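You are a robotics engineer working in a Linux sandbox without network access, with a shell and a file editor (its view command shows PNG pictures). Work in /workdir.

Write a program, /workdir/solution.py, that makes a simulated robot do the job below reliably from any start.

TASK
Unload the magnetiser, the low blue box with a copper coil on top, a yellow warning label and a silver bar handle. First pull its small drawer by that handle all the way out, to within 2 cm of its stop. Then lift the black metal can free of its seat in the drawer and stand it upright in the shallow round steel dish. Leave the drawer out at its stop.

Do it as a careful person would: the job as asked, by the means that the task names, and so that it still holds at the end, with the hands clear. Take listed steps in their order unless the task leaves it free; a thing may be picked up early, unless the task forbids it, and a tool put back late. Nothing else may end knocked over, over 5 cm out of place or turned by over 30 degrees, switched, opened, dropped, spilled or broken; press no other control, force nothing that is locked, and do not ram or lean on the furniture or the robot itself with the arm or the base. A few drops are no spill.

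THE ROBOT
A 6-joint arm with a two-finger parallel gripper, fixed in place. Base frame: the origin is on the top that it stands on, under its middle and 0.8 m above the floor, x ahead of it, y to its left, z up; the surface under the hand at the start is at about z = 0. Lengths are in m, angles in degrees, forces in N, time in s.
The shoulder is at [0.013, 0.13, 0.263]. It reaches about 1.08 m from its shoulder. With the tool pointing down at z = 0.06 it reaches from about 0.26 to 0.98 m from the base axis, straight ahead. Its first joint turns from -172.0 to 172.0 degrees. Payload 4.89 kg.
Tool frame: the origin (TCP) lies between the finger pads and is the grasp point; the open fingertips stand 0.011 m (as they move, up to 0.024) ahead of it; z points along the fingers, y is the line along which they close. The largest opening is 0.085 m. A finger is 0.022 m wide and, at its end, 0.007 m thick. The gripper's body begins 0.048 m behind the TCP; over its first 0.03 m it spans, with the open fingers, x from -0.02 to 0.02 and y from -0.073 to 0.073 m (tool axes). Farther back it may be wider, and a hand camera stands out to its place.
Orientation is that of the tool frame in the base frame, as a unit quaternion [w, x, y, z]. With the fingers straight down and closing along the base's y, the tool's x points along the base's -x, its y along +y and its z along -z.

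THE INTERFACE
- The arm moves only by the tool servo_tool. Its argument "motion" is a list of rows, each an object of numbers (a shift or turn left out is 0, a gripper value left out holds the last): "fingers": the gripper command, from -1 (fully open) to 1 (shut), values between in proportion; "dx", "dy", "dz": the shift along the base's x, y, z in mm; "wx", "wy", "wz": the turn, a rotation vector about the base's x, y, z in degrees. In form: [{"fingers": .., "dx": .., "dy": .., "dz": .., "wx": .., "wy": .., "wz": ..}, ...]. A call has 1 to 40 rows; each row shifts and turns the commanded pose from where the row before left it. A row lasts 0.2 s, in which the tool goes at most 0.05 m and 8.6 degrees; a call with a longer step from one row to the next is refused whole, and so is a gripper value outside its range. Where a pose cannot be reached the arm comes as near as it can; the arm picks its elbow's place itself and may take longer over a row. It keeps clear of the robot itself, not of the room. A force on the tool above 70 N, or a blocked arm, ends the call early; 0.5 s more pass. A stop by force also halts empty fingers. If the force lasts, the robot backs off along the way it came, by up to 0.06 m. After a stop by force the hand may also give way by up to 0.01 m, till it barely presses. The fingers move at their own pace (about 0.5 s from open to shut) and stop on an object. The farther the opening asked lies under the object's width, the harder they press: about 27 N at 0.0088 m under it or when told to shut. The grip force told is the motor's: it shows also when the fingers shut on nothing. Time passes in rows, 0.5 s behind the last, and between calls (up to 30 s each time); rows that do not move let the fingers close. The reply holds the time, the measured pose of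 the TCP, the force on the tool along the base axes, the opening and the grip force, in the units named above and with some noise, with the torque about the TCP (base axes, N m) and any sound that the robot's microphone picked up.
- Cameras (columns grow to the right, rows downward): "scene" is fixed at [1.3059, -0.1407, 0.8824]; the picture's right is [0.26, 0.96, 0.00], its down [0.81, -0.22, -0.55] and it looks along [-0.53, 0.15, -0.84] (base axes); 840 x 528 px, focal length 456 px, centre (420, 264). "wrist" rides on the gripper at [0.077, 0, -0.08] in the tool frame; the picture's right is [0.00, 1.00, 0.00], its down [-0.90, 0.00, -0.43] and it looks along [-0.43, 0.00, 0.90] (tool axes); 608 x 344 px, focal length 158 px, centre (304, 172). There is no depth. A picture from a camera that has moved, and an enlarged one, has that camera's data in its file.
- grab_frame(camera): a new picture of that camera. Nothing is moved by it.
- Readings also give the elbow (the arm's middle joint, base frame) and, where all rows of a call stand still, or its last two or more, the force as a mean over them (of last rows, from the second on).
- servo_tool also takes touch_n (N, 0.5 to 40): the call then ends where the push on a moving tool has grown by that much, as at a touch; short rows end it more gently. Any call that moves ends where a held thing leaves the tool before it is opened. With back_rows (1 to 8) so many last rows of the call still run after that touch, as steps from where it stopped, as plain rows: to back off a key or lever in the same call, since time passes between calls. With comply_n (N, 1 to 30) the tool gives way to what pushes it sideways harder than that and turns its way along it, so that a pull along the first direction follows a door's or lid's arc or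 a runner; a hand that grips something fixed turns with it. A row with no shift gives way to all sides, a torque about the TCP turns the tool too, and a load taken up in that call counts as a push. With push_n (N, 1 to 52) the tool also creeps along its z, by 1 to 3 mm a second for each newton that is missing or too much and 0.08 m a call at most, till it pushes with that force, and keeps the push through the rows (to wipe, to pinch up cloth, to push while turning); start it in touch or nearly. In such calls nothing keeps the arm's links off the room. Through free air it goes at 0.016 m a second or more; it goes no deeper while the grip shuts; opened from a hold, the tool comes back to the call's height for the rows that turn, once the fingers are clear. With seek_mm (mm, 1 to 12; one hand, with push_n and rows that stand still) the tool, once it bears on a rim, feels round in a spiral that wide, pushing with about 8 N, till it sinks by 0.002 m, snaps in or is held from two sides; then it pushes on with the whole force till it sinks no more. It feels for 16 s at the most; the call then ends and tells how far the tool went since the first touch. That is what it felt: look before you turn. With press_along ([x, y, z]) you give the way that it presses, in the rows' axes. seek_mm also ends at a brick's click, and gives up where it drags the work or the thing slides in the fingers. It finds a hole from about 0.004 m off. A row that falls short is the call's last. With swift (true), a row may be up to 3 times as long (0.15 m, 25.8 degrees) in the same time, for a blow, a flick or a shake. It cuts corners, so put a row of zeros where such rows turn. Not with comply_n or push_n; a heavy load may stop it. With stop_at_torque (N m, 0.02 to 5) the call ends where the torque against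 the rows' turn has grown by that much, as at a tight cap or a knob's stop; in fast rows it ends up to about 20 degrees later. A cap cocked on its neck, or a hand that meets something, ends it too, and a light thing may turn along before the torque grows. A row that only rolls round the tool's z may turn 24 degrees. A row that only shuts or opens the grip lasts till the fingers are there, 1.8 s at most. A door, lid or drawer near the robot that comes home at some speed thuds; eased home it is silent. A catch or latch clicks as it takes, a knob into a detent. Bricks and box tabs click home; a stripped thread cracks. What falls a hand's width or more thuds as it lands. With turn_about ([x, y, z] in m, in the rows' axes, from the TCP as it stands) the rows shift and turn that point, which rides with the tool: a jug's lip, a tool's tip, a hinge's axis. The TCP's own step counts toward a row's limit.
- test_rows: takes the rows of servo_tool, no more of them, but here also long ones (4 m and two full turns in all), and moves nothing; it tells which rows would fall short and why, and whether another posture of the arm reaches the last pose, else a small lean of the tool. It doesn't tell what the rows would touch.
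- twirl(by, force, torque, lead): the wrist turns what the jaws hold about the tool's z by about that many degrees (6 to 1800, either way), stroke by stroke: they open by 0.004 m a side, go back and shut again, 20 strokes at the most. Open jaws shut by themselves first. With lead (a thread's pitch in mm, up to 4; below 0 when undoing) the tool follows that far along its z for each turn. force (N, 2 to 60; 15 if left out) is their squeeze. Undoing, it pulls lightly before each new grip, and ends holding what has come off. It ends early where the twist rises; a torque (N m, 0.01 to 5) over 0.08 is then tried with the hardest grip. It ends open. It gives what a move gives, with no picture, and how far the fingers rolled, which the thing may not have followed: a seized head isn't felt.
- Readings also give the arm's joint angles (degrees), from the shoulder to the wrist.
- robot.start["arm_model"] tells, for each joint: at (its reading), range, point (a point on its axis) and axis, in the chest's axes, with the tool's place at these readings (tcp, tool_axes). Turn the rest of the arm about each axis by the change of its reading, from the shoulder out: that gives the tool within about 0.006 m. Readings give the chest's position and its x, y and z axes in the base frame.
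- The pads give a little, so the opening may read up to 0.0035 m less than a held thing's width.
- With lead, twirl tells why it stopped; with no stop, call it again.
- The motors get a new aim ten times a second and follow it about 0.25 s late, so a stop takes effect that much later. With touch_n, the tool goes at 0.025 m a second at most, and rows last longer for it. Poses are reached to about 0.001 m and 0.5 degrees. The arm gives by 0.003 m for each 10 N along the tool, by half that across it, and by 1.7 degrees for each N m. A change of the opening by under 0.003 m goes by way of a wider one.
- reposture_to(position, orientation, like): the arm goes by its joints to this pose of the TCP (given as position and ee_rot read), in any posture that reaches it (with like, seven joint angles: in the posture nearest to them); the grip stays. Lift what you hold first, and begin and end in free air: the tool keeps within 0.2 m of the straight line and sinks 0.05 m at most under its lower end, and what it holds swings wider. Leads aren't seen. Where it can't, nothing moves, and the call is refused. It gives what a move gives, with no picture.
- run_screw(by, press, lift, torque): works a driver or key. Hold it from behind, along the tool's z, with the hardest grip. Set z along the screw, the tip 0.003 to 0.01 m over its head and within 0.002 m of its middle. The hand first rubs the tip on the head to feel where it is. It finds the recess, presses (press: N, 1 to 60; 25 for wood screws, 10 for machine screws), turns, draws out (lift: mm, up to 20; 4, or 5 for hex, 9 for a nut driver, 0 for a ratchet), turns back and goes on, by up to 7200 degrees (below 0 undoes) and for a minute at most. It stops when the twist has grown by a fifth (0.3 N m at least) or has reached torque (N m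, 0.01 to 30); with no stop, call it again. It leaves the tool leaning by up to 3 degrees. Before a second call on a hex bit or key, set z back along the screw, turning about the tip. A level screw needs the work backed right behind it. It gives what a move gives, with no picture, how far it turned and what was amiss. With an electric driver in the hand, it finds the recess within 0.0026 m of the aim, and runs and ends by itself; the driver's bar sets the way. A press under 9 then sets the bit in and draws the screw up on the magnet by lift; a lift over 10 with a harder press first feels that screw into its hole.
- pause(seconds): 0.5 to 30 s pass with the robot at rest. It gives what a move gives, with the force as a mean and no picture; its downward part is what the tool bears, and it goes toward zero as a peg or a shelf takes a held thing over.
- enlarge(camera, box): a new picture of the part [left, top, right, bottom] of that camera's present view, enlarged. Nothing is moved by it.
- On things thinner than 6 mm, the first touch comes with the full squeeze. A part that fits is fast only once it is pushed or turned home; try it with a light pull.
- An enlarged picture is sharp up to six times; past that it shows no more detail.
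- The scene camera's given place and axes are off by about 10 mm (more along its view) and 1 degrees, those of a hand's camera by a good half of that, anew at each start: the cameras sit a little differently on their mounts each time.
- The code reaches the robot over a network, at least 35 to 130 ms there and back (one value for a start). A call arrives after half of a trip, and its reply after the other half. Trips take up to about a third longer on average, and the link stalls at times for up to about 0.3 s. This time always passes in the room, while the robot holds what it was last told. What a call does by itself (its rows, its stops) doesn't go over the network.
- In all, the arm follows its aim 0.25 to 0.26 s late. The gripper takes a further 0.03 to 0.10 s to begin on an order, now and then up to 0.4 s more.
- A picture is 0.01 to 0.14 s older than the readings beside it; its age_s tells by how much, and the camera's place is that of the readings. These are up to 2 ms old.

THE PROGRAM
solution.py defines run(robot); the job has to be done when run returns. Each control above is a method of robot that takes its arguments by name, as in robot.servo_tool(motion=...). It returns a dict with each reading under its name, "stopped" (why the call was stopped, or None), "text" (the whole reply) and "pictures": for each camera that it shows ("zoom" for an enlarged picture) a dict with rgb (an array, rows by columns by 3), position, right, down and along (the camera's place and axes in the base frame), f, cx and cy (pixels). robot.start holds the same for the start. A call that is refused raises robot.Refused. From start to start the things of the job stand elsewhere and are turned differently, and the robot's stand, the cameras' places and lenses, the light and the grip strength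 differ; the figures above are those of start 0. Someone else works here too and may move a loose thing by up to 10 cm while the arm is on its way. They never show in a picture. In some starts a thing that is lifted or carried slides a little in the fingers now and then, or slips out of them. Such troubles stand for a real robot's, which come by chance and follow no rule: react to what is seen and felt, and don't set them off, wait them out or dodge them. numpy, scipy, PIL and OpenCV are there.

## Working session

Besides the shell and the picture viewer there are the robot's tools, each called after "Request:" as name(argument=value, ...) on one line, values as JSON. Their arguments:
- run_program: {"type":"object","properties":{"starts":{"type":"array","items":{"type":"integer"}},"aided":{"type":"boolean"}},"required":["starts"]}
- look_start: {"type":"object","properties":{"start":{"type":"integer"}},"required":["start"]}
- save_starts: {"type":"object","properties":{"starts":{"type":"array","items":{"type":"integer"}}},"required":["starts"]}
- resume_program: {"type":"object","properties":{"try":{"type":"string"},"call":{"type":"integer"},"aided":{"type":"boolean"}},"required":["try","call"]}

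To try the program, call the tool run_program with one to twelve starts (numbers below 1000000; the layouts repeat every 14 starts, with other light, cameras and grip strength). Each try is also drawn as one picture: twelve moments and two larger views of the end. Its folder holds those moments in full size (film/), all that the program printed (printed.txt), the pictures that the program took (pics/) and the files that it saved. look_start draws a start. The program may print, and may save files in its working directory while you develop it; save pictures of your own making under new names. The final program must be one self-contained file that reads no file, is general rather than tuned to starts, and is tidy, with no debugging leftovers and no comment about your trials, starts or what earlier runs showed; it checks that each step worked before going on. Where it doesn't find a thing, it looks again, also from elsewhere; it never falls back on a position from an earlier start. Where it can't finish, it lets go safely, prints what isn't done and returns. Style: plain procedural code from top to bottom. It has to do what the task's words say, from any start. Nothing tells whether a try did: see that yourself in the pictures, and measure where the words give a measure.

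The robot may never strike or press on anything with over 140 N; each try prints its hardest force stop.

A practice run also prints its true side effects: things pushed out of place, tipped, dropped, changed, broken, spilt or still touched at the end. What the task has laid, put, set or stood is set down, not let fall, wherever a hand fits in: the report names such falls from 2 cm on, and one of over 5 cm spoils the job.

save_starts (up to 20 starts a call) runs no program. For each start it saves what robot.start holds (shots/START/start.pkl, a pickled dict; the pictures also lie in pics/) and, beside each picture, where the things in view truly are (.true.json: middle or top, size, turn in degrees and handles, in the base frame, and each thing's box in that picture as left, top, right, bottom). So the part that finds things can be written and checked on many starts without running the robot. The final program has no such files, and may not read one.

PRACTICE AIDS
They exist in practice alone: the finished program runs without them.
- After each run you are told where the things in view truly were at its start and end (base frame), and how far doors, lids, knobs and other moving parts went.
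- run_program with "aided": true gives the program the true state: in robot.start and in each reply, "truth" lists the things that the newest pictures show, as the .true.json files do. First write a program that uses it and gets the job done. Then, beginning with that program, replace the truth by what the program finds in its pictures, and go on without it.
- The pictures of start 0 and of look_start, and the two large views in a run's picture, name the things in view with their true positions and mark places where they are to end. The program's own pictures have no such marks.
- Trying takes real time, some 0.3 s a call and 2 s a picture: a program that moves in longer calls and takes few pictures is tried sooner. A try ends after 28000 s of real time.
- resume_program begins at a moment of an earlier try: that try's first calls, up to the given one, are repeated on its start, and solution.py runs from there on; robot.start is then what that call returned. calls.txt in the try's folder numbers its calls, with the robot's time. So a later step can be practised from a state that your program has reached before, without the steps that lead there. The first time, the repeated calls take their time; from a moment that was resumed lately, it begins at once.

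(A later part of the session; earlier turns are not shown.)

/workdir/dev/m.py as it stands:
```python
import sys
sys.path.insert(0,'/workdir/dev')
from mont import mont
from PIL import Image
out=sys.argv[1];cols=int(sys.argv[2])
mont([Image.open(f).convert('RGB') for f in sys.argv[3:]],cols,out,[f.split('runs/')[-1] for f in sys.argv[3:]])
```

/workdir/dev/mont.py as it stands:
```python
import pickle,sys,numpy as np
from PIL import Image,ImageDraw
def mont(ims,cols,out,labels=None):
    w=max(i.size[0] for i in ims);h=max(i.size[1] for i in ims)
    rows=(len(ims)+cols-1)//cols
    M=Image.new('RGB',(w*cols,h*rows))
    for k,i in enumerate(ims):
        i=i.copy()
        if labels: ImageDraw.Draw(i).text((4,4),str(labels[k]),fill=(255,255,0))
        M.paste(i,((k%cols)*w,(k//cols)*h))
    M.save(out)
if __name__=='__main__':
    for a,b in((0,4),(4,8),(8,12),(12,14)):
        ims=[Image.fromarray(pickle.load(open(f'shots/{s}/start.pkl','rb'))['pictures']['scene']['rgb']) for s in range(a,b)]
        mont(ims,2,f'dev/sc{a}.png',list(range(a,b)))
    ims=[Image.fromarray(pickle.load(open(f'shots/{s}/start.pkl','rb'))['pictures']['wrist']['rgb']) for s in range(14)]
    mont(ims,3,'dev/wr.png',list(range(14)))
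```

Request:
run_program(starts=[159,160,161,162,163,164,165,166,167,168,169,170])

```text
start 159: the program ran to its end; ended at 140 s after 63 calls; force stops 0; side effects: none; picture: runs/026_start159/film.png
truly, at the start (base frame, m): magnetiser drawer middle [0.66, 0.21, 0.048], slid to 0.0 (shut 0.0, open 0.17); steel parts dish middle [1.01, 0.013, 0.021], turned 90.0 degrees; magnetiser power switch middle [0.856, 0.164, 0.152], turned to -0.0 degrees (shut 0.0, open 90.0); balancing machine start button middle [0.297, 0.182, 0.074], slid to -0.0 (shut 0.0, open 0.006); magnetiser voltage dial middle [0.93, 0.164, 0.152], turned to -0.0 degrees (shut 0.0, open 180.0); balancing machine power switch middle [0.223, 0.174, 0.074], turned to -0.0 degrees (shut 0.0, open 90.0)
truly, at the end (base frame, m): magnetiser drawer middle [0.66, 0.04, 0.048], slid to 0.17 (shut 0.0, open 0.17); magnet can middle [1.013, 0.014, 0.057], turned -76.0 degrees; steel parts dish middle [1.01, 0.013, 0.021], turned 90.0 degrees; magnetiser power switch middle [0.856, 0.164, 0.152], turned to -0.0 degrees (shut 0.0, open 90.0); magnetiser voltage dial middle [0.93, 0.164, 0.152], turned to -0.0 degrees (shut 0.0, open 180.0); magnetiser pulse button middle [0.893, 0.172, 0.074], slid to -0.0 (shut 0.0, open 0.006); magnetiser charge button middle [1.004, 0.172, 0.152], slid to -0.0 (shut 0.0, open 0.006)
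truly, parts that move: magnetiser drawer slides from 0 (shut) to 170 (open) mm: 0 at the start, 0 to 170 on the way, 170 at the end; magnetiser power switch turns from 0 (shut) to 90 (open) degrees: -0 at the start, -0 to -0 on the way, -0 at the end; balancing machine start button slides from 0 (shut) to 6 (open) mm: -0 at the start, -0 to -0 on the way, -0 at the end; magnetiser voltage dial turns from 0 (shut) to 180 (open) degrees: -0 at the start, -0 to -0 on the way, -0 at the end; balancing machine power switch turns from 0 (shut) to 90 (open) degrees: -0 at the start, -0 to -0 on the way, -0 at the end; magnetiser charge button slides from 0 (shut) to 6 (open) mm: -0 at the start, -0 to -0 on the way, -0 at the end; magnetiser dump button slides from 0 (shut) to 6 (open) mm: -0 at the start, -0 to -0 on the way, -0 at the end; magnetiser pulse button slides from 0 (shut) to 6 (open) mm: -0 at the start, -0 to -0 on the way, -0 at the end
Done: the drawer is out at its stop and the can stands in the dish.

start 160: the program ran to its end; ended at 146 s after 63 calls; force stops 0; side effects: none; picture: runs/026_start160/film.png
truly, at the start (base frame, m): magnetiser drawer middle [0.66, 0.21, 0.048], slid to 0.0 (shut 0.0, open 0.17); steel parts dish middle [1.065, -0.001, 0.021], turned -140.0 degrees
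truly, at the end (base frame, m): magnetiser drawer middle [0.66, 0.04, 0.048], slid to 0.1697 (shut 0.0, open 0.17); magnet can middle [1.065, 0.0, 0.057], turned -24.0 degrees; steel parts dish middle [1.065, -0.001, 0.021], turned -140.0 degrees; magnetiser power switch middle [0.856, 0.165, 0.152], turned to -0.0 degrees (shut 0.0, open 90.0); magnetiser voltage dial middle [0.93, 0.165, 0.152], turned to -0.0 degrees (shut 0.0, open 180.0); magnetiser pulse button middle [0.893, 0.173, 0.074], slid to -0.0 (shut 0.0, open 0.006); magnetiser charge button middle [1.004, 0.173, 0.152], slid to -0.0 (shut 0.0, open 0.006)
truly, parts that move: magnetiser drawer slides from 0 (shut) to 170 (open) mm: 0 at the start, 0 to 170 on the way, 169.7 at the end; magnetiser power switch turns from 0 (shut) to 90 (open) degrees: -0 at the start, -0 to -0 on the way, -0 at the end; magnetiser voltage dial turns from 0 (shut) to 180 (open) degrees: -0 at the start, -0 to -0 on the way, -0 at the end; magnetiser pulse button slides from 0 (shut) to 6 (open) mm: -0 at the start, -0 to -0 on the way, -0 at the end; magnetiser charge button slides from 0 (shut) to 6 (open) mm: -0 at the start, -0 to -0 on the way, -0 at the end; magnetiser dump button slides from 0 (shut) to 6 (open) mm: -0 at the start, -0 to -0 on the way, -0 at the end; balancing machine start button slides from 0 (shut) to 6 (open) mm: -0 at the start, -0 to -0 on the way, -0 at the end; balancing machine power switch turns from 0 (shut) to 90 (open) degrees: -0 at the start, -0 to -0 on the way, -0 at the end
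Done: the drawer is out at its stop and the can stands in the dish.

start 161: the program ran to its end; ended at 149 s after 69 calls; force stops 0; side effects: none; picture: runs/026_start161/film.png
truly, at the start (base frame, m): magnetiser drawer middle [0.66, 0.21, 0.048], slid to 0.0 (shut 0.0, open 0.17); steel parts dish middle [0.982, 0.002, 0.021], turned -148.0 degrees; balancing machine start button middle [0.297, 0.182, 0.074], slid to -0.0 (shut 0.0, open 0.006); balancing machine power switch middle [0.223, 0.174, 0.074], turned to -0.0 degrees (shut 0.0, open 90.0); armature middle [0.2, -0.03, 0.02], turned 7.0 degrees
truly, at the end (base frame, m): magnetiser drawer middle [0.66, 0.04, 0.048], slid to 0.17 (shut 0.0, open 0.17); magnet can middle [0.978, 0.004, 0.057], turned 88.0 degrees; steel parts dish middle [0.982, 0.002, 0.021], turned -148.0 degrees; magnetiser power switch middle [0.856, 0.164, 0.152], turned to -0.0 degrees (shut 0.0, open 90.0); magnetiser voltage dial middle [0.93, 0.164, 0.152], turned to -0.0 degrees (shut 0.0, open 180.0); magnetiser pulse button middle [0.893, 0.172, 0.074], slid to -0.0 (shut 0.0, open 0.006)
truly, parts that move: magnetiser drawer slides from 0 (shut) to 170 (open) mm: 0 at the start, 0 to 170 on the way, 170 at the end; balancing machine start button slides from 0 (shut) to 6 (open) mm: -0 at the start, -0 to -0 on the way, -0 at the end; balancing machine power switch turns from 0 (shut) to 90 (open) degrees: -0 at the start, -0 to -0 on the way, -0 at the end; magnetiser power switch turns from 0 (shut) to 90 (open) degrees: -0 at the start, -0 to -0 on the way, -0 at the end; magnetiser voltage dial turns from 0 (shut) to 180 (open) degrees: -0 at the start, -0 to -0 on the way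, -0 at the end; magnetiser charge button slides from 0 (shut) to 6 (open) mm: -0 at the start, -0 to -0 on the way, -0 at the end; magnetiser pulse button slides from 0 (shut) to 6 (open) mm: -0 at the start, -0 to -0 on the way, -0 at the end; magnetiser dump button slides from 0 (shut) to 6 (open) mm: -0 at the start, -0 to -0 on the way, -0 at the end
Done: the drawer is out at its stop and the can stands in the dish.

start 162: the program ran to its end; ended at 157 s after 72 calls; force stops 0; side effects: none; picture: runs/026_start162/film.png
truly, at the start (base frame, m): magnetiser drawer middle [0.66, 0.21, 0.048], slid to 0.0 (shut 0.0, open 0.17); steel parts dish middle [0.818, -0.015, 0.021], turned 142.0 degrees; balancing machine start button middle [0.297, 0.183, 0.074], slid to -0.0 (shut 0.0, open 0.006); magnetiser power switch middle [0.856, 0.165, 0.152], turned to -0.0 degrees (shut 0.0, open 90.0); balancing machine power switch middle [0.223, 0.175, 0.074], turned to -0.0 degrees (shut 0.0, open 90.0); armature middle [0.2, -0.03, 0.02], turned 7.0 degrees; magnetiser voltage dial middle [0.93, 0.165, 0.152], turned to -0.0 degrees (shut 0.0, open 180.0); magnetiser pulse button middle [0.893, 0.173, 0.074], slid to -0.0 (shut 0.0, open 0.006)
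truly, at the end (base frame, m): magnetiser drawer middle [0.66, 0.04, 0.048], slid to 0.1699 (shut 0.0, open 0.17); magnet can middle [0.818, -0.015, 0.057], turned -91.0 degrees; steel parts dish middle [0.819, -0.016, 0.021], turned 144.0 degrees; magnetiser power switch middle [0.856, 0.165, 0.152], turned to -0.0 degrees (shut 0.0, open 90.0); magnetiser voltage dial middle [0.93, 0.165, 0.152], turned to -0.0 degrees (shut 0.0, open 180.0); magnetiser pulse button middle [0.893, 0.173, 0.074], slid to -0.0 (shut 0.0, open 0.006); magnetiser charge button middle [1.004, 0.173, 0.152], slid to -0.0 (shut 0.0, open 0.006)
truly, parts that move: magnetiser drawer slides from 0 (shut) to 170 (open) mm: 0 at the start, 0 to 170 on the way, 169.9 at the end; balancing machine start button slides from 0 (shut) to 6 (open) mm: -0 at the start, -0 to -0 on the way, -0 at the end; magnetiser power switch turns from 0 (shut) to 90 (open) degrees: -0 at the start, -0 to -0 on the way, -0 at the end; balancing machine power switch turns from 0 (shut) to 90 (open) degrees: -0 at the start, -0 to -0 on the way, -0 at the end; magnetiser voltage dial turns from 0 (shut) to 180 (open) degrees: -0 at the start, -0 to -0 on the way, -0 at the end; magnetiser pulse button slides from 0 (shut) to 6 (open) mm: -0 at the start, -0 to -0 on the way, -0 at the end; magnetiser charge button slides from 0 (shut) to 6 (open) mm: -0 at the start, -0 to -0 on the way, -0 at the end; magnetiser dump button slides from 0 (shut) to 6 (open) mm: -0 at the start, -0 to -0 on the way, -0 at the end
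Done: the drawer is out at its stop and the can stands in the dish.

start 163: the program ran to its end; ended at 145 s after 63 calls; force stops 0; side effects: none; picture: runs/026_start163/film.png
truly, at the start (base frame, m): magnetiser drawer middle [0.71, 0.21, 0.048], slid to 0.0 (shut 0.0, open 0.17); steel parts dish middle [0.931, -0.043, 0.021], turned -15.0 degrees; balancing machine start button middle [0.347, 0.183, 0.074], slid to -0.0 (shut 0.0, open 0.006); balancing machine power switch middle [0.273, 0.175, 0.074], turned to -0.0 degrees (shut 0.0, open 90.0)
truly, at the end (base frame, m): magnetiser drawer middle [0.71, 0.04, 0.048], slid to 0.1699 (shut 0.0, open 0.17); magnet can middle [0.93, -0.043, 0.057], turned 39.0 degrees; steel parts dish middle [0.931, -0.043, 0.021], turned -15.0 degrees; magnetiser power switch middle [0.906, 0.165, 0.152], turned to -0.0 degrees (shut 0.0, open 90.0); magnetiser voltage dial middle [0.98, 0.165, 0.152], turned to -0.0 degrees (shut 0.0, open 180.0); magnetiser pulse button middle [0.943, 0.173, 0.074], slid to -0.0 (shut 0.0, open 0.006); magnetiser charge button middle [1.054, 0.173, 0.152], slid to -0.0 (shut 0.0, open 0.006)
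truly, parts that move: magnetiser drawer slides from 0 (shut) to 170 (open) mm: 0 at the start, 0 to 170 on the way, 169.9 at the end; balancing machine start button slides from 0 (shut) to 6 (open) mm: -0 at the start, -0 to -0 on the way, -0 at the end; balancing machine power switch turns from 0 (shut) to 90 (open) degrees: -0 at the start, -0 to -0 on the way, -0 at the end; magnetiser power switch turns from 0 (shut) to 90 (open) degrees: -0 at the start, -0 to -0 on the way, -0 at the end; magnetiser voltage dial turns from 0 (shut) to 180 (open) degrees: -0 at the start, -0 to -0 on the way, -0 at the end; magnetiser pulse button slides from 0 (shut) to 6 (open) mm: -0 at the start, -0 to -0 on the way, -0 at the end; magnetiser charge button slides from 0 (shut) to 6 (open) mm: -0 at the start, -0 to -0 on the way, -0 at the end; magnetiser dump button slides from 0 (shut) to 6 (open) mm: -0 at the start, -0 to -0 on the way, -0 at the end
Done: the drawer is out at its stop and the can stands in the dish.

start 164: the program ran to its end; ended at 152 s after 66 calls; force stops 0; side effects: none; picture: runs/026_start164/film.png
truly, at the start (base frame, m): magnetiser drawer middle [0.66, 0.21, 0.048], slid to 0.0 (shut 0.0, open 0.17); steel parts dish middle [0.894, -0.015, 0.021], turned 7.0 degrees; armature middle [0.2, -0.03, 0.02], turned 7.0 degrees
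truly, at the end (base frame, m): magnetiser drawer middle [0.66, 0.04, 0.048], slid to 0.1694 (shut 0.0, open 0.17); magnet can middle [0.895, -0.016, 0.057], turned -175.0 degrees; steel parts dish middle [0.894, -0.015, 0.021], turned 7.0 degrees; magnetiser power switch middle [0.856, 0.165, 0.152], turned to -0.0 degrees (shut 0.0, open 90.0); magnetiser voltage dial middle [0.93, 0.165, 0.152], turned to -0.0 degrees (shut 0.0, open 180.0); magnetiser pulse button middle [0.893, 0.173, 0.074], slid to -0.0 (shut 0.0, open 0.006); magnetiser charge button middle [1.004, 0.173, 0.152], slid to -0.0 (shut 0.0, open 0.006)
truly, parts that move: magnetiser drawer slides from 0 (shut) to 170 (open) mm: 0 at the start, 0 to 170 on the way, 169.4 at the end; magnetiser power switch turns from 0 (shut) to 90 (open) degrees: -0 at the start, -0 to -0 on the way, -0 at the end; magnetiser voltage dial turns from 0 (shut) to 180 (open) degrees: -0 at the start, -0 to -0 on the way, -0 at the end; magnetiser pulse button slides from 0 (shut) to 6 (open) mm: -0 at the start, -0 to -0 on the way, -0 at the end; magnetiser charge button slides from 0 (shut) to 6 (open) mm: -0 at the start, -0 to -0 on the way, -0 at the end; magnetiser dump button slides from 0 (shut) to 6 (open) mm: -0 at the start, -0 to -0 on the way, -0 at the end; balancing machine start button slides from 0 (shut) to 6 (open) mm: -0 at the start, -0 to -0 on the way, -0 at the end; balancing machine power switch turns from 0 (shut) to 90 (open) degrees: -0 at the start, -0 to -0 on the way, -0 at the end
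Done: the drawer is out at its stop and the can stands in the dish.

start 165: the program ran to its end; ended at 136 s after 63 calls; force stops 0; side effects: none; picture: runs/026_start165/film.png
truly, at the start (base frame, m): magnetiser drawer middle [0.66, 0.21, 0.048], slid to 0.0 (shut 0.0, open 0.17); steel parts dish middle [0.839, 0.019, 0.021], turned -168.0 degrees; balancing machine start button middle [0.297, 0.182, 0.074], slid to -0.0 (shut 0.0, open 0.006); balancing machine power switch middle [0.223, 0.174, 0.074], turned to -0.0 degrees (shut 0.0, open 90.0); magnetiser power switch middle [0.856, 0.164, 0.152], turned to -0.0 degrees (shut 0.0, open 90.0)
truly, at the end (base frame, m): magnetiser drawer middle [0.66, 0.04, 0.048], slid to 0.1695 (shut 0.0, open 0.17); magnet can middle [0.84, 0.018, 0.057], turned -54.0 degrees; steel parts dish middle [0.839, 0.019, 0.021], turned -168.0 degrees; magnetiser power switch middle [0.856, 0.164, 0.152], turned to -0.0 degrees (shut 0.0, open 90.0); magnetiser voltage dial middle [0.93, 0.164, 0.152], turned to -0.0 degrees (shut 0.0, open 180.0); magnetiser pulse button middle [0.893, 0.172, 0.074], slid to -0.0 (shut 0.0, open 0.006); magnetiser charge button middle [1.004, 0.172, 0.152], slid to -0.0 (shut 0.0, open 0.006)
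truly, parts that move: magnetiser drawer slides from 0 (shut) to 170 (open) mm: 0 at the start, 0 to 170 on the way, 169.5 at the end; balancing machine start button slides from 0 (shut) to 6 (open) mm: -0 at the start, -0 to -0 on the way, -0 at the end; balancing machine power switch turns from 0 (shut) to 90 (open) degrees: -0 at the start, -0 to -0 on the way, -0 at the end; magnetiser power switch turns from 0 (shut) to 90 (open) degrees: -0 at the start, -0 to -0 on the way, -0 at the end; magnetiser voltage dial turns from 0 (shut) to 180 (open) degrees: -0 at the start, -0 to -0 on the way, -0 at the end; magnetiser pulse button slides from 0 (shut) to 6 (open) mm: -0 at the start, -0 to -0 on the way, -0 at the end; magnetiser charge button slides from 0 (shut) to 6 (open) mm: -0 at the start, -0 to -0 on the way, -0 at the end; magnetiser dump button slides from 0 (shut) to 6 (open) mm: -0 at the start, -0 to -0 on the way, -0 at the end
Done: the drawer is out at its stop and the can stands in the dish.

start 166: the program ran to its end; ended at 145 s after 63 calls; force stops 0; side effects: none; picture: runs/026_start166/film.png
truly, at the start (base frame, m): magnetiser drawer middle [0.66, 0.21, 0.048], slid to -0.0 (shut 0.0, open 0.17); steel parts dish middle [0.816, -0.057, 0.021], turned -52.0 degrees; armature middle [0.2, -0.03, 0.02], turned 7.0 degrees; balancing machine start button middle [0.297, 0.183, 0.074], slid to -0.0 (shut 0.0, open 0.006)
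truly, at the end (base frame, m): magnetiser drawer middle [0.66, 0.04, 0.048], slid to 0.17 (shut 0.0, open 0.17); magnet can middle [0.815, -0.051, 0.057], turned -38.0 degrees; steel parts dish middle [0.816, -0.057, 0.021], turned -52.0 degrees; magnetiser power switch middle [0.856, 0.165, 0.152], turned to -0.0 degrees (shut 0.0, open 90.0); magnetiser voltage dial middle [0.93, 0.165, 0.152], turned to -0.0 degrees (shut 0.0, open 180.0); magnetiser pulse button middle [0.893, 0.173, 0.074], slid to -0.0 (shut 0.0, open 0.006); magnetiser charge button middle [1.004, 0.173, 0.152], slid to -0.0 (shut 0.0, open 0.006)
truly, parts that move: magnetiser drawer slides from 0 (shut) to 170 (open) mm: -0 at the start, -0 to 170 on the way, 170 at the end; balancing machine start button slides from 0 (shut) to 6 (open) mm: -0 at the start, -0 to -0 on the way, -0 at the end; magnetiser power switch turns from 0 (shut) to 90 (open) degrees: -0 at the start, -0 to -0 on the way, -0 at the end; magnetiser voltage dial turns from 0 (shut) to 180 (open) degrees: -0 at the start, -0 to -0 on the way, -0 at the end; magnetiser pulse button slides from 0 (shut) to 6 (open) mm: -0 at the start, -0 to -0 on the way, -0 at the end; magnetiser charge button slides from 0 (shut) to 6 (open) mm: -0 at the start, -0 to -0 on the way, -0 at the end; magnetiser dump button slides from 0 (shut) to 6 (open) mm: -0 at the start, -0 to -0 on the way, -0 at the end; balancing machine power switch turns from 0 (shut) to 90 (open) degrees: -0 at the start, -0 to -0 on the way, -0 at the end
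Done: the drawer is out at its stop and the can stands in the dish.

start 167: the program ran to its end; ended at 141 s after 63 calls; force stops 0; side effects: none; picture: runs/026_start167/film.png
truly, at the start (base frame, m): magnetiser drawer middle [0.66, 0.21, 0.048], slid to 0.0 (shut 0.0, open 0.17); steel parts dish middle [0.919, -0.036, 0.021], turned -51.0 degrees; magnetiser power switch middle [0.856, 0.165, 0.152], turned to -0.0 degrees (shut 0.0, open 90.0); balancing machine start button middle [0.297, 0.183, 0.074], slid to -0.0 (shut 0.0, open 0.006); magnetiser voltage dial middle [0.93, 0.165, 0.152], turned to -0.0 degrees (shut 0.0, open 180.0); balancing machine power switch middle [0.223, 0.175, 0.074], turned to -0.0 degrees (shut 0.0, open 90.0); magnetiser pulse button middle [0.893, 0.173, 0.074], slid to -0.0 (shut 0.0, open 0.006)
truly, at the end (base frame, m): magnetiser drawer middle [0.66, 0.04, 0.048], slid to 0.17 (shut 0.0, open 0.17); magnet can middle [0.917, -0.036, 0.057], turned 91.0 degrees; steel parts dish middle [0.919, -0.036, 0.021], turned -51.0 degrees; magnetiser power switch middle [0.856, 0.165, 0.152], turned to -0.0 degrees (shut 0.0, open 90.0); magnetiser voltage dial middle [0.93, 0.165, 0.152], turned to -0.0 degrees (shut 0.0, open 180.0); magnetiser pulse button middle [0.893, 0.173, 0.074], slid to -0.0 (shut 0.0, open 0.006); magnetiser charge button middle [1.004, 0.173, 0.152], slid to -0.0 (shut 0.0, open 0.006)
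truly, parts that move: magnetiser drawer slides from 0 (shut) to 170 (open) mm: 0 at the start, 0 to 170 on the way, 170 at the end; magnetiser power switch turns from 0 (shut) to 90 (open) degrees: -0 at the start, -0 to -0 on the way, -0 at the end; balancing machine start button slides from 0 (shut) to 6 (open) mm: -0 at the start, -0 to -0 on the way, -0 at the end; magnetiser voltage dial turns from 0 (shut) to 180 (open) degrees: -0 at the start, -0 to -0 on the way, -0 at the end; balancing machine power switch turns from 0 (shut) to 90 (open) degrees: -0 at the start, -0 to -0 on the way, -0 at the end; magnetiser pulse button slides from 0 (shut) to 6 (open) mm: -0 at the start, -0 to -0 on the way, -0 at the end; magnetiser charge button slides from 0 (shut) to 6 (open) mm: -0 at the start, -0 to -0 on the way, -0 at the end; magnetiser dump button slides from 0 (shut) to 6 (open) mm: -0 at the start, -0 to -0 on the way, -0 at the end
Done: the drawer is out at its stop and the can stands in the dish.

start 168: the program ran to its end; ended at 151 s after 62 calls; force stops 0; side effects: none; picture: runs/026_start168/film.png
truly, at the start (base frame, m): magnetiser drawer middle [0.66, 0.21, 0.048], slid to 0.0 (shut 0.0, open 0.17); steel parts dish middle [1.099, 0.027, 0.021], turned 121.0 degrees; balancing machine start button middle [0.297, 0.183, 0.074], slid to -0.0 (shut 0.0, open 0.006); balancing machine power switch middle [0.223, 0.175, 0.074], turned to -0.0 degrees (shut 0.0, open 90.0); armature middle [0.2, -0.03, 0.02], turned 7.0 degrees; balancing machine hood middle [-0.01, 0.2, 0.096], turned to -0.0 degrees (shut 0.0, open 100.0)
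truly, at the end (base frame, m): magnetiser drawer middle [0.66, 0.04, 0.048], slid to 0.1696 (shut 0.0, open 0.17); magnet can middle [1.097, 0.028, 0.057], turned 92.0 degrees; steel parts dish middle [1.099, 0.027, 0.021], turned 121.0 degrees; magnetiser power switch middle [0.856, 0.165, 0.152], turned to -0.0 degrees (shut 0.0, open 90.0); magnetiser voltage dial middle [0.93, 0.165, 0.152], turned to -0.0 degrees (shut 0.0, open 180.0); magnetiser pulse button middle [0.893, 0.173, 0.074], slid to -0.0 (shut 0.0, open 0.006); magnetiser charge button middle [1.004, 0.173, 0.152], slid to -0.0 (shut 0.0, open 0.006)
truly, parts that move: magnetiser drawer slides from 0 (shut) to 170 (open) mm: 0 at the start, 0 to 170 on the way, 169.6 at the end; balancing machine start button slides from 0 (shut) to 6 (open) mm: -0 at the start, -0 to -0 on the way, -0 at the end; balancing machine power switch turns from 0 (shut) to 90 (open) degrees: -0 at the start, -0 to -0 on the way, -0 at the end; balancing machine hood turns from 0 (shut) to 100 (open) degrees: -0 at the start, -0 to -0 on the way, -0 at the end; magnetiser power switch turns from 0 (shut) to 90 (open) degrees: -0 at the start, -0 to -0 on the way, -0 at the end; magnetiser voltage dial turns from 0 (shut) to 180 (open) degrees: -0 at the start, -0 to -0 on the way, -0 at the end; magnetiser pulse button slides from 0 (shut) to 6 (open) mm: -0 at the start, -0 to -0 on the way, -0 at the end; magnetiser charge button slides from 0 (shut) to 6 (open) mm: -0 at the start, -0 to -0 on the way, -0 at the end
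Done: the drawer is out at its stop and the can stands in the dish.

start 169: the program ran to its end; ended at 143 s after 63 calls; force stops 0; side effects: none; picture: runs/026_start169/film.png
truly, at the start (base frame, m): magnetiser drawer middle [0.66, 0.21, 0.048], slid to 0.0 (shut 0.0, open 0.17); steel parts dish middle [1.003, 0.047, 0.021], turned -20.0 degrees
truly, at the end (base frame, m): magnetiser drawer middle [0.66, 0.04, 0.048], slid to 0.1697 (shut 0.0, open 0.17); magnet can middle [1.001, 0.046, 0.057], turned 90.0 degrees; steel parts dish middle [1.003, 0.047, 0.021], turned -20.0 degrees; magnetiser power switch middle [0.856, 0.165, 0.152], turned to -0.0 degrees (shut 0.0, open 90.0); magnetiser voltage dial middle [0.93, 0.165, 0.152], turned to -0.0 degrees (shut 0.0, open 180.0); magnetiser pulse button middle [0.893, 0.173, 0.074], slid to -0.0 (shut 0.0, open 0.006); magnetiser charge button middle [1.004, 0.173, 0.152], slid to -0.0 (shut 0.0, open 0.006)
truly, parts that move: magnetiser drawer slides from 0 (shut) to 170 (open) mm: 0 at the start, 0 to 170 on the way, 169.7 at the end; magnetiser power switch turns from 0 (shut) to 90 (open) degrees: -0 at the start, -0 to -0 on the way, -0 at the end; magnetiser voltage dial turns from 0 (shut) to 180 (open) degrees: -0 at the start, -0 to -0 on the way, -0 at the end; magnetiser pulse button slides from 0 (shut) to 6 (open) mm: -0 at the start, -0 to -0 on the way, -0 at the end; magnetiser charge button slides from 0 (shut) to 6 (open) mm: -0 at the start, -0 to -0 on the way, -0 at the end; magnetiser dump button slides from 0 (shut) to 6 (open) mm: -0 at the start, -0 to -0 on the way, -0 at the end; balancing machine start button slides from 0 (shut) to 6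 (open) mm: -0 at the start, -0 to -0 on the way, -0 at the end; balancing machine power switch turns from 0 (shut) to 90 (open) degrees: -0 at the start, -0 to -0 on the way, -0 at the end
Done: the drawer is out at its stop and the can stands in the dish.

start 170: the program ran to its end; ended at 144 s after 63 calls; force stops 0; side effects: none; picture: runs/026_start170/film.png
truly, at the start (base frame, m): magnetiser drawer middle [0.66, 0.21, 0.048], slid to 0.0 (shut 0.0, open 0.17); steel parts dish middle [0.952, -0.006, 0.021], turned 168.0 degrees; armature middle [0.2, -0.03, 0.02], turned 7.0 degrees
truly, at the end (base frame, m): magnetiser drawer middle [0.66, 0.04, 0.048], slid to 0.17 (shut 0.0, open 0.17); magnet can middle [0.949, -0.006, 0.057], turned 90.0 degrees; steel parts dish middle [0.952, -0.006, 0.021], turned 168.0 degrees; magnetiser power switch middle [0.856, 0.165, 0.152], turned to -0.0 degrees (shut 0.0, open 90.0); magnetiser voltage dial middle [0.93, 0.165, 0.152], turned to -0.0 degrees (shut 0.0, open 180.0); magnetiser pulse button middle [0.893, 0.173, 0.074], slid to -0.0 (shut 0.0, open 0.006); magnetiser charge button middle [1.004, 0.173, 0.152], slid to -0.0 (shut 0.0, open 0.006)
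truly, parts that move: magnetiser drawer slides from 0 (shut) to 170 (open) mm: 0 at the start, 0 to 170 on the way, 170 at the end; magnetiser power switch turns from 0 (shut) to 90 (open) degrees: -0 at the start, -0 to -0 on the way, -0 at the end; magnetiser voltage dial turns from 0 (shut) to 180 (open) degrees: -0 at the start, -0 to -0 on the way, -0 at the end; magnetiser pulse button slides from 0 (shut) to 6 (open) mm: -0 at the start, -0 to -0 on the way, -0 at the end; magnetiser charge button slides from 0 (shut) to 6 (open) mm: -0 at the start, -0 to -0 on the way, -0 at the end; magnetiser dump button slides from 0 (shut) to 6 (open) mm: -0 at the start, -0 to -0 on the way, -0 at the end; balancing machine start button slides from 0 (shut) to 6 (open) mm: -0 at the start, -0 to -0 on the way, -0 at the end; balancing machine power switch turns from 0 (shut) to 90 (open) degrees: -0 at the start, -0 to -0 on the way, -0 at the end
Done: the drawer is out at its stop and the can stands in the dish.
```

```bash
cd /workdir && python3 dev/m.py dev/ends026.png 3 $(for s in $(seq 159 170); do ls runs/026_start$s/film/11_*; done) && python3 -c "
from PIL import Image
im=Image.open('/workdir/dev/ends026.png'); im.thumbnail((1800,1500)); im.save('/workdir/dev/ends026.png')"; for s in 161 162 164; do echo $s; sed -n 34,75p runs/026_start$s/calls.txt | awk '{printf "%s ", substr($4,1,2)}'; echo; done; md5sum solution.py runs/026_start170/solution.py; grep -n -E 'note\(|watch|open\(|truth|DEBUG|pickle|import os' solution.py
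```

```text
161
se se en pa se se se pa se en pa se se pa se se pa se se pa en se se se gr en se en se en se en se en se se 
162
se se en pa se se se pa se en pa se se pa se se pa en se se se gr en se en se en se en se gr se en se en se en se se 
164
se se en pa se se se pa se en pa se se pa se se pa en se se se gr en se en se en se en se en se se 
639af1692c286b4f167822aabfe9c227  solution.py
639af1692c286b4f167822aabfe9c227  runs/026_start170/solution.py
```

View /workdir/dev/ends026.png

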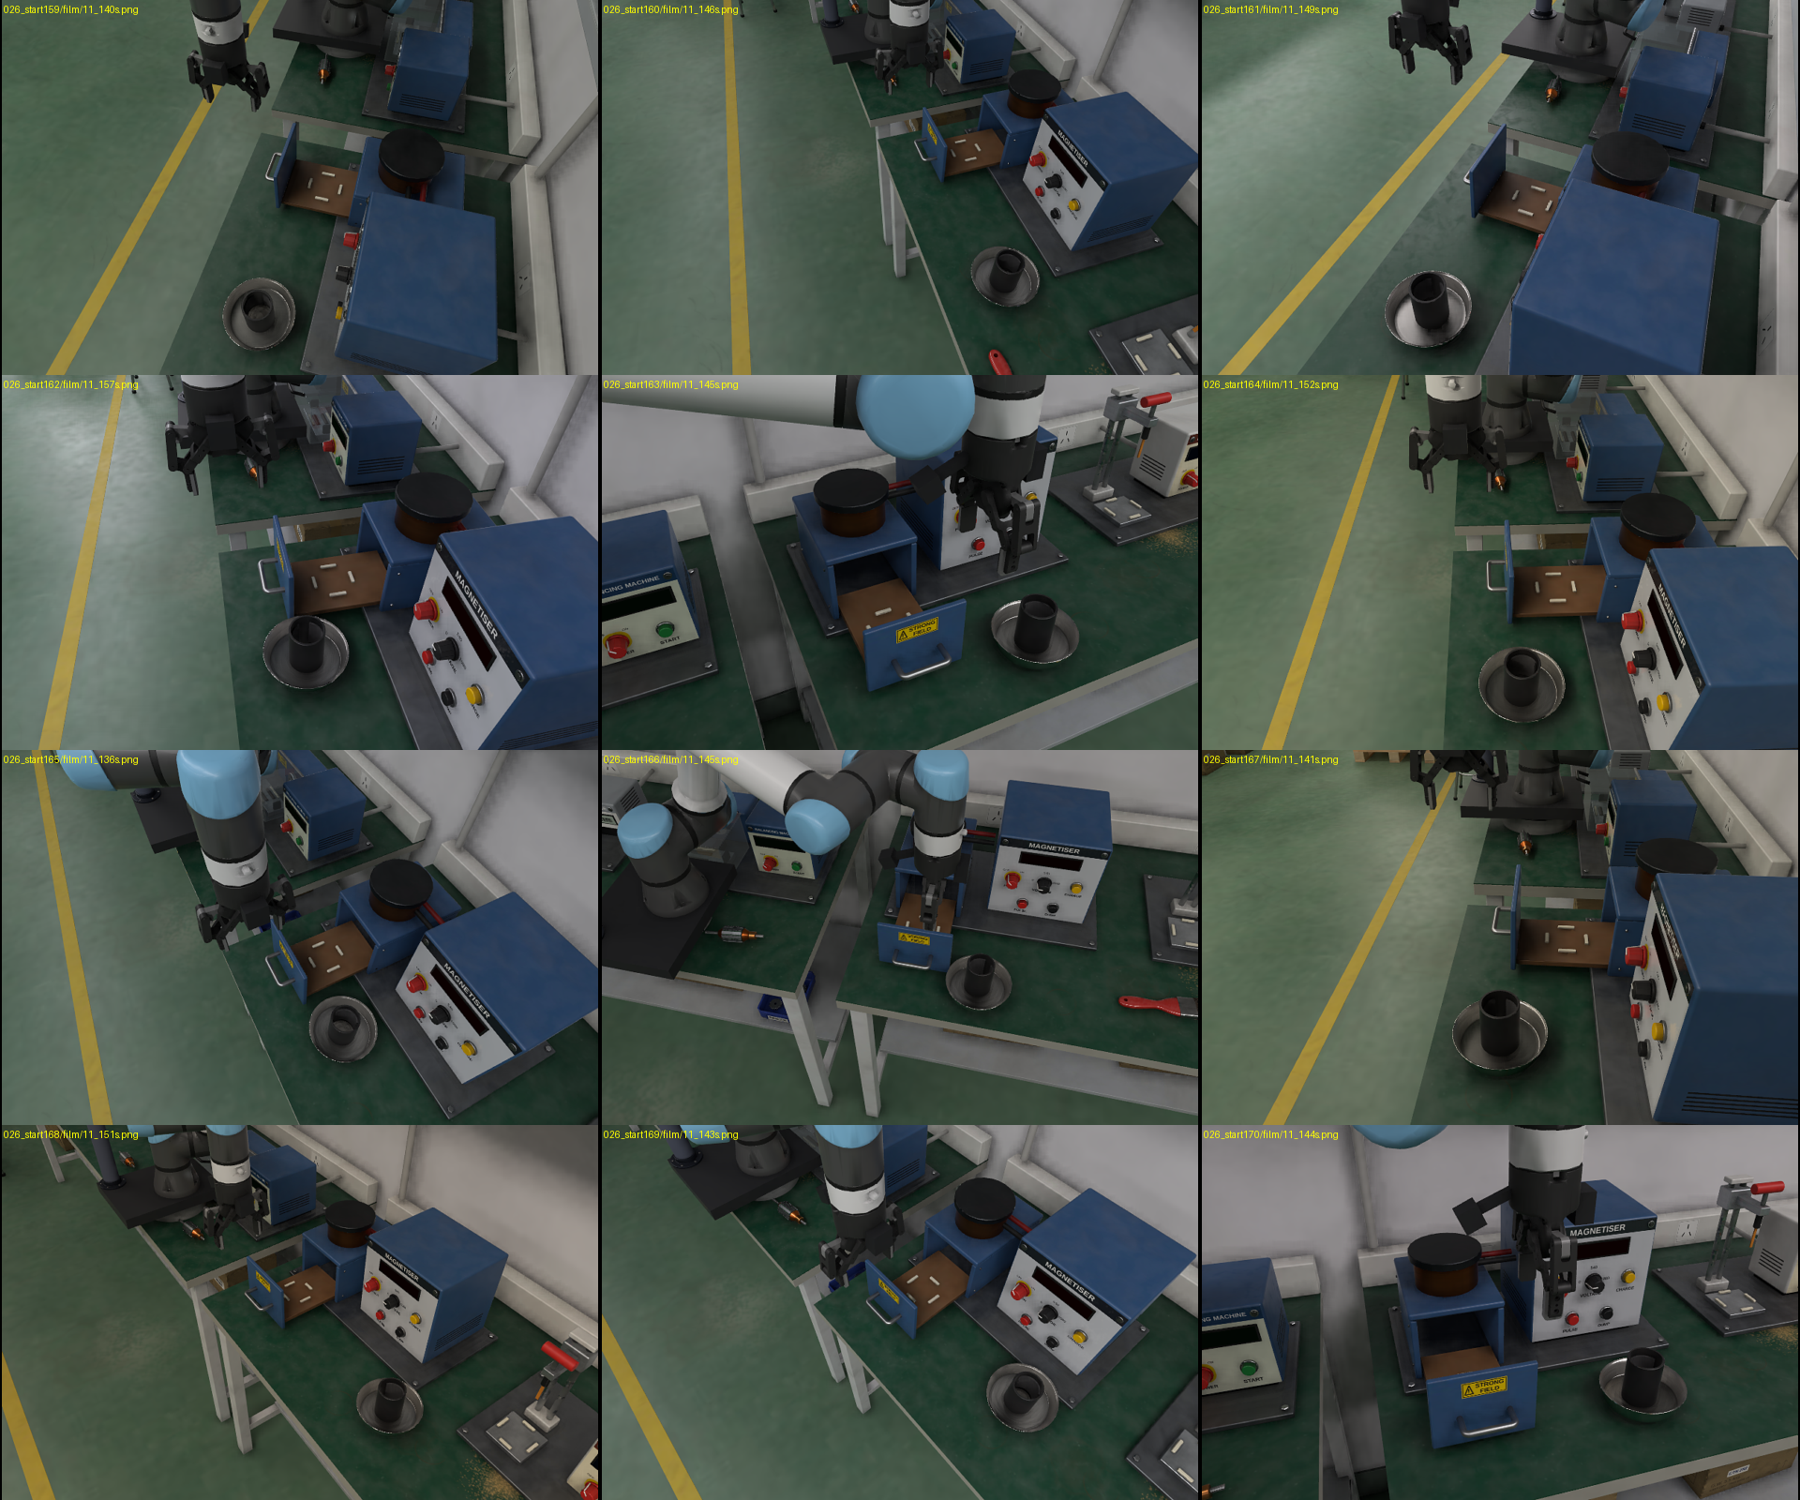

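View /workdir/runs/026_start162/film.png

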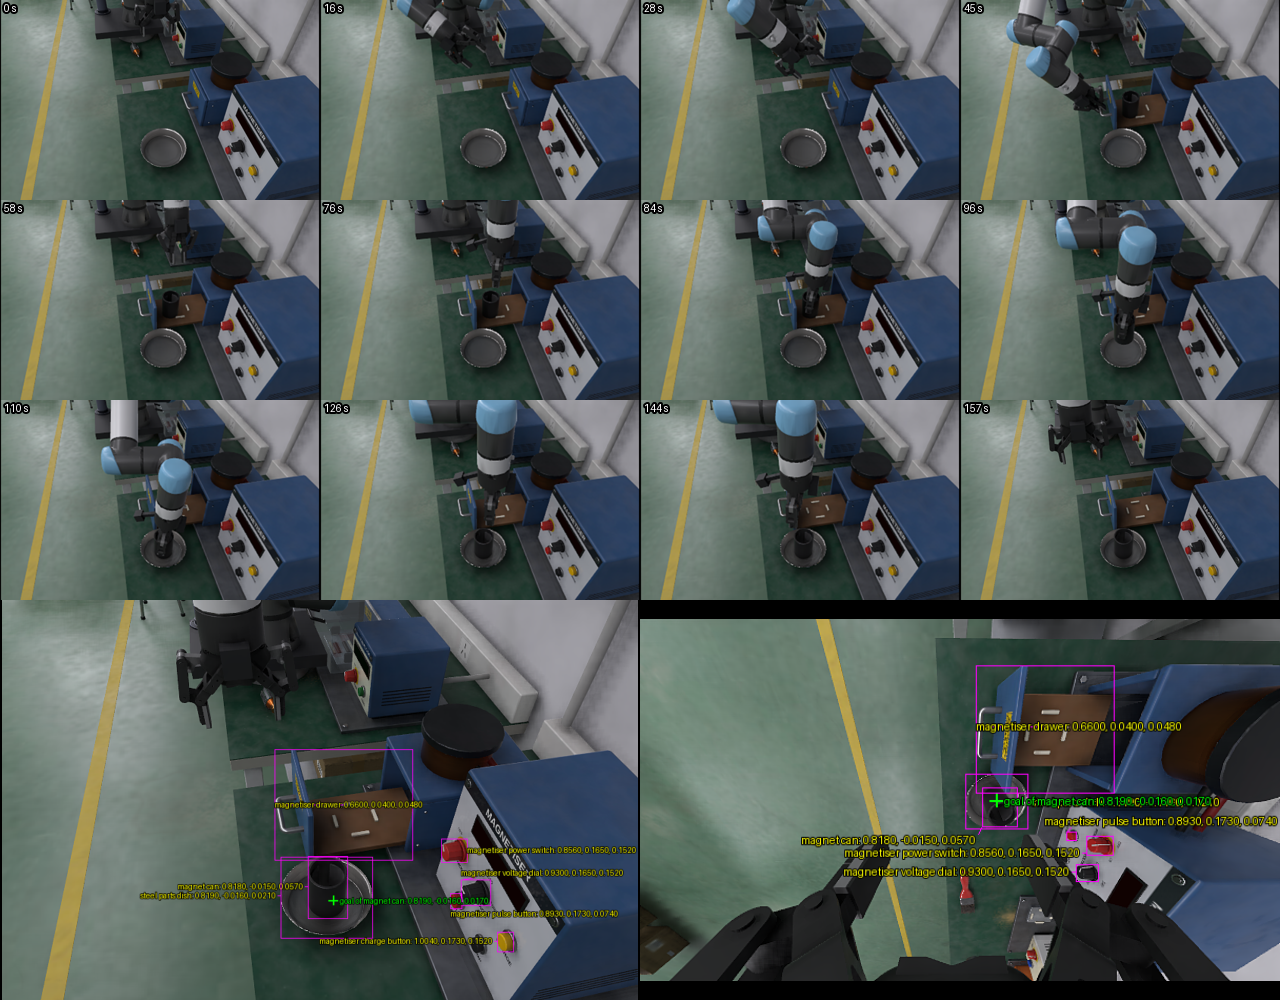

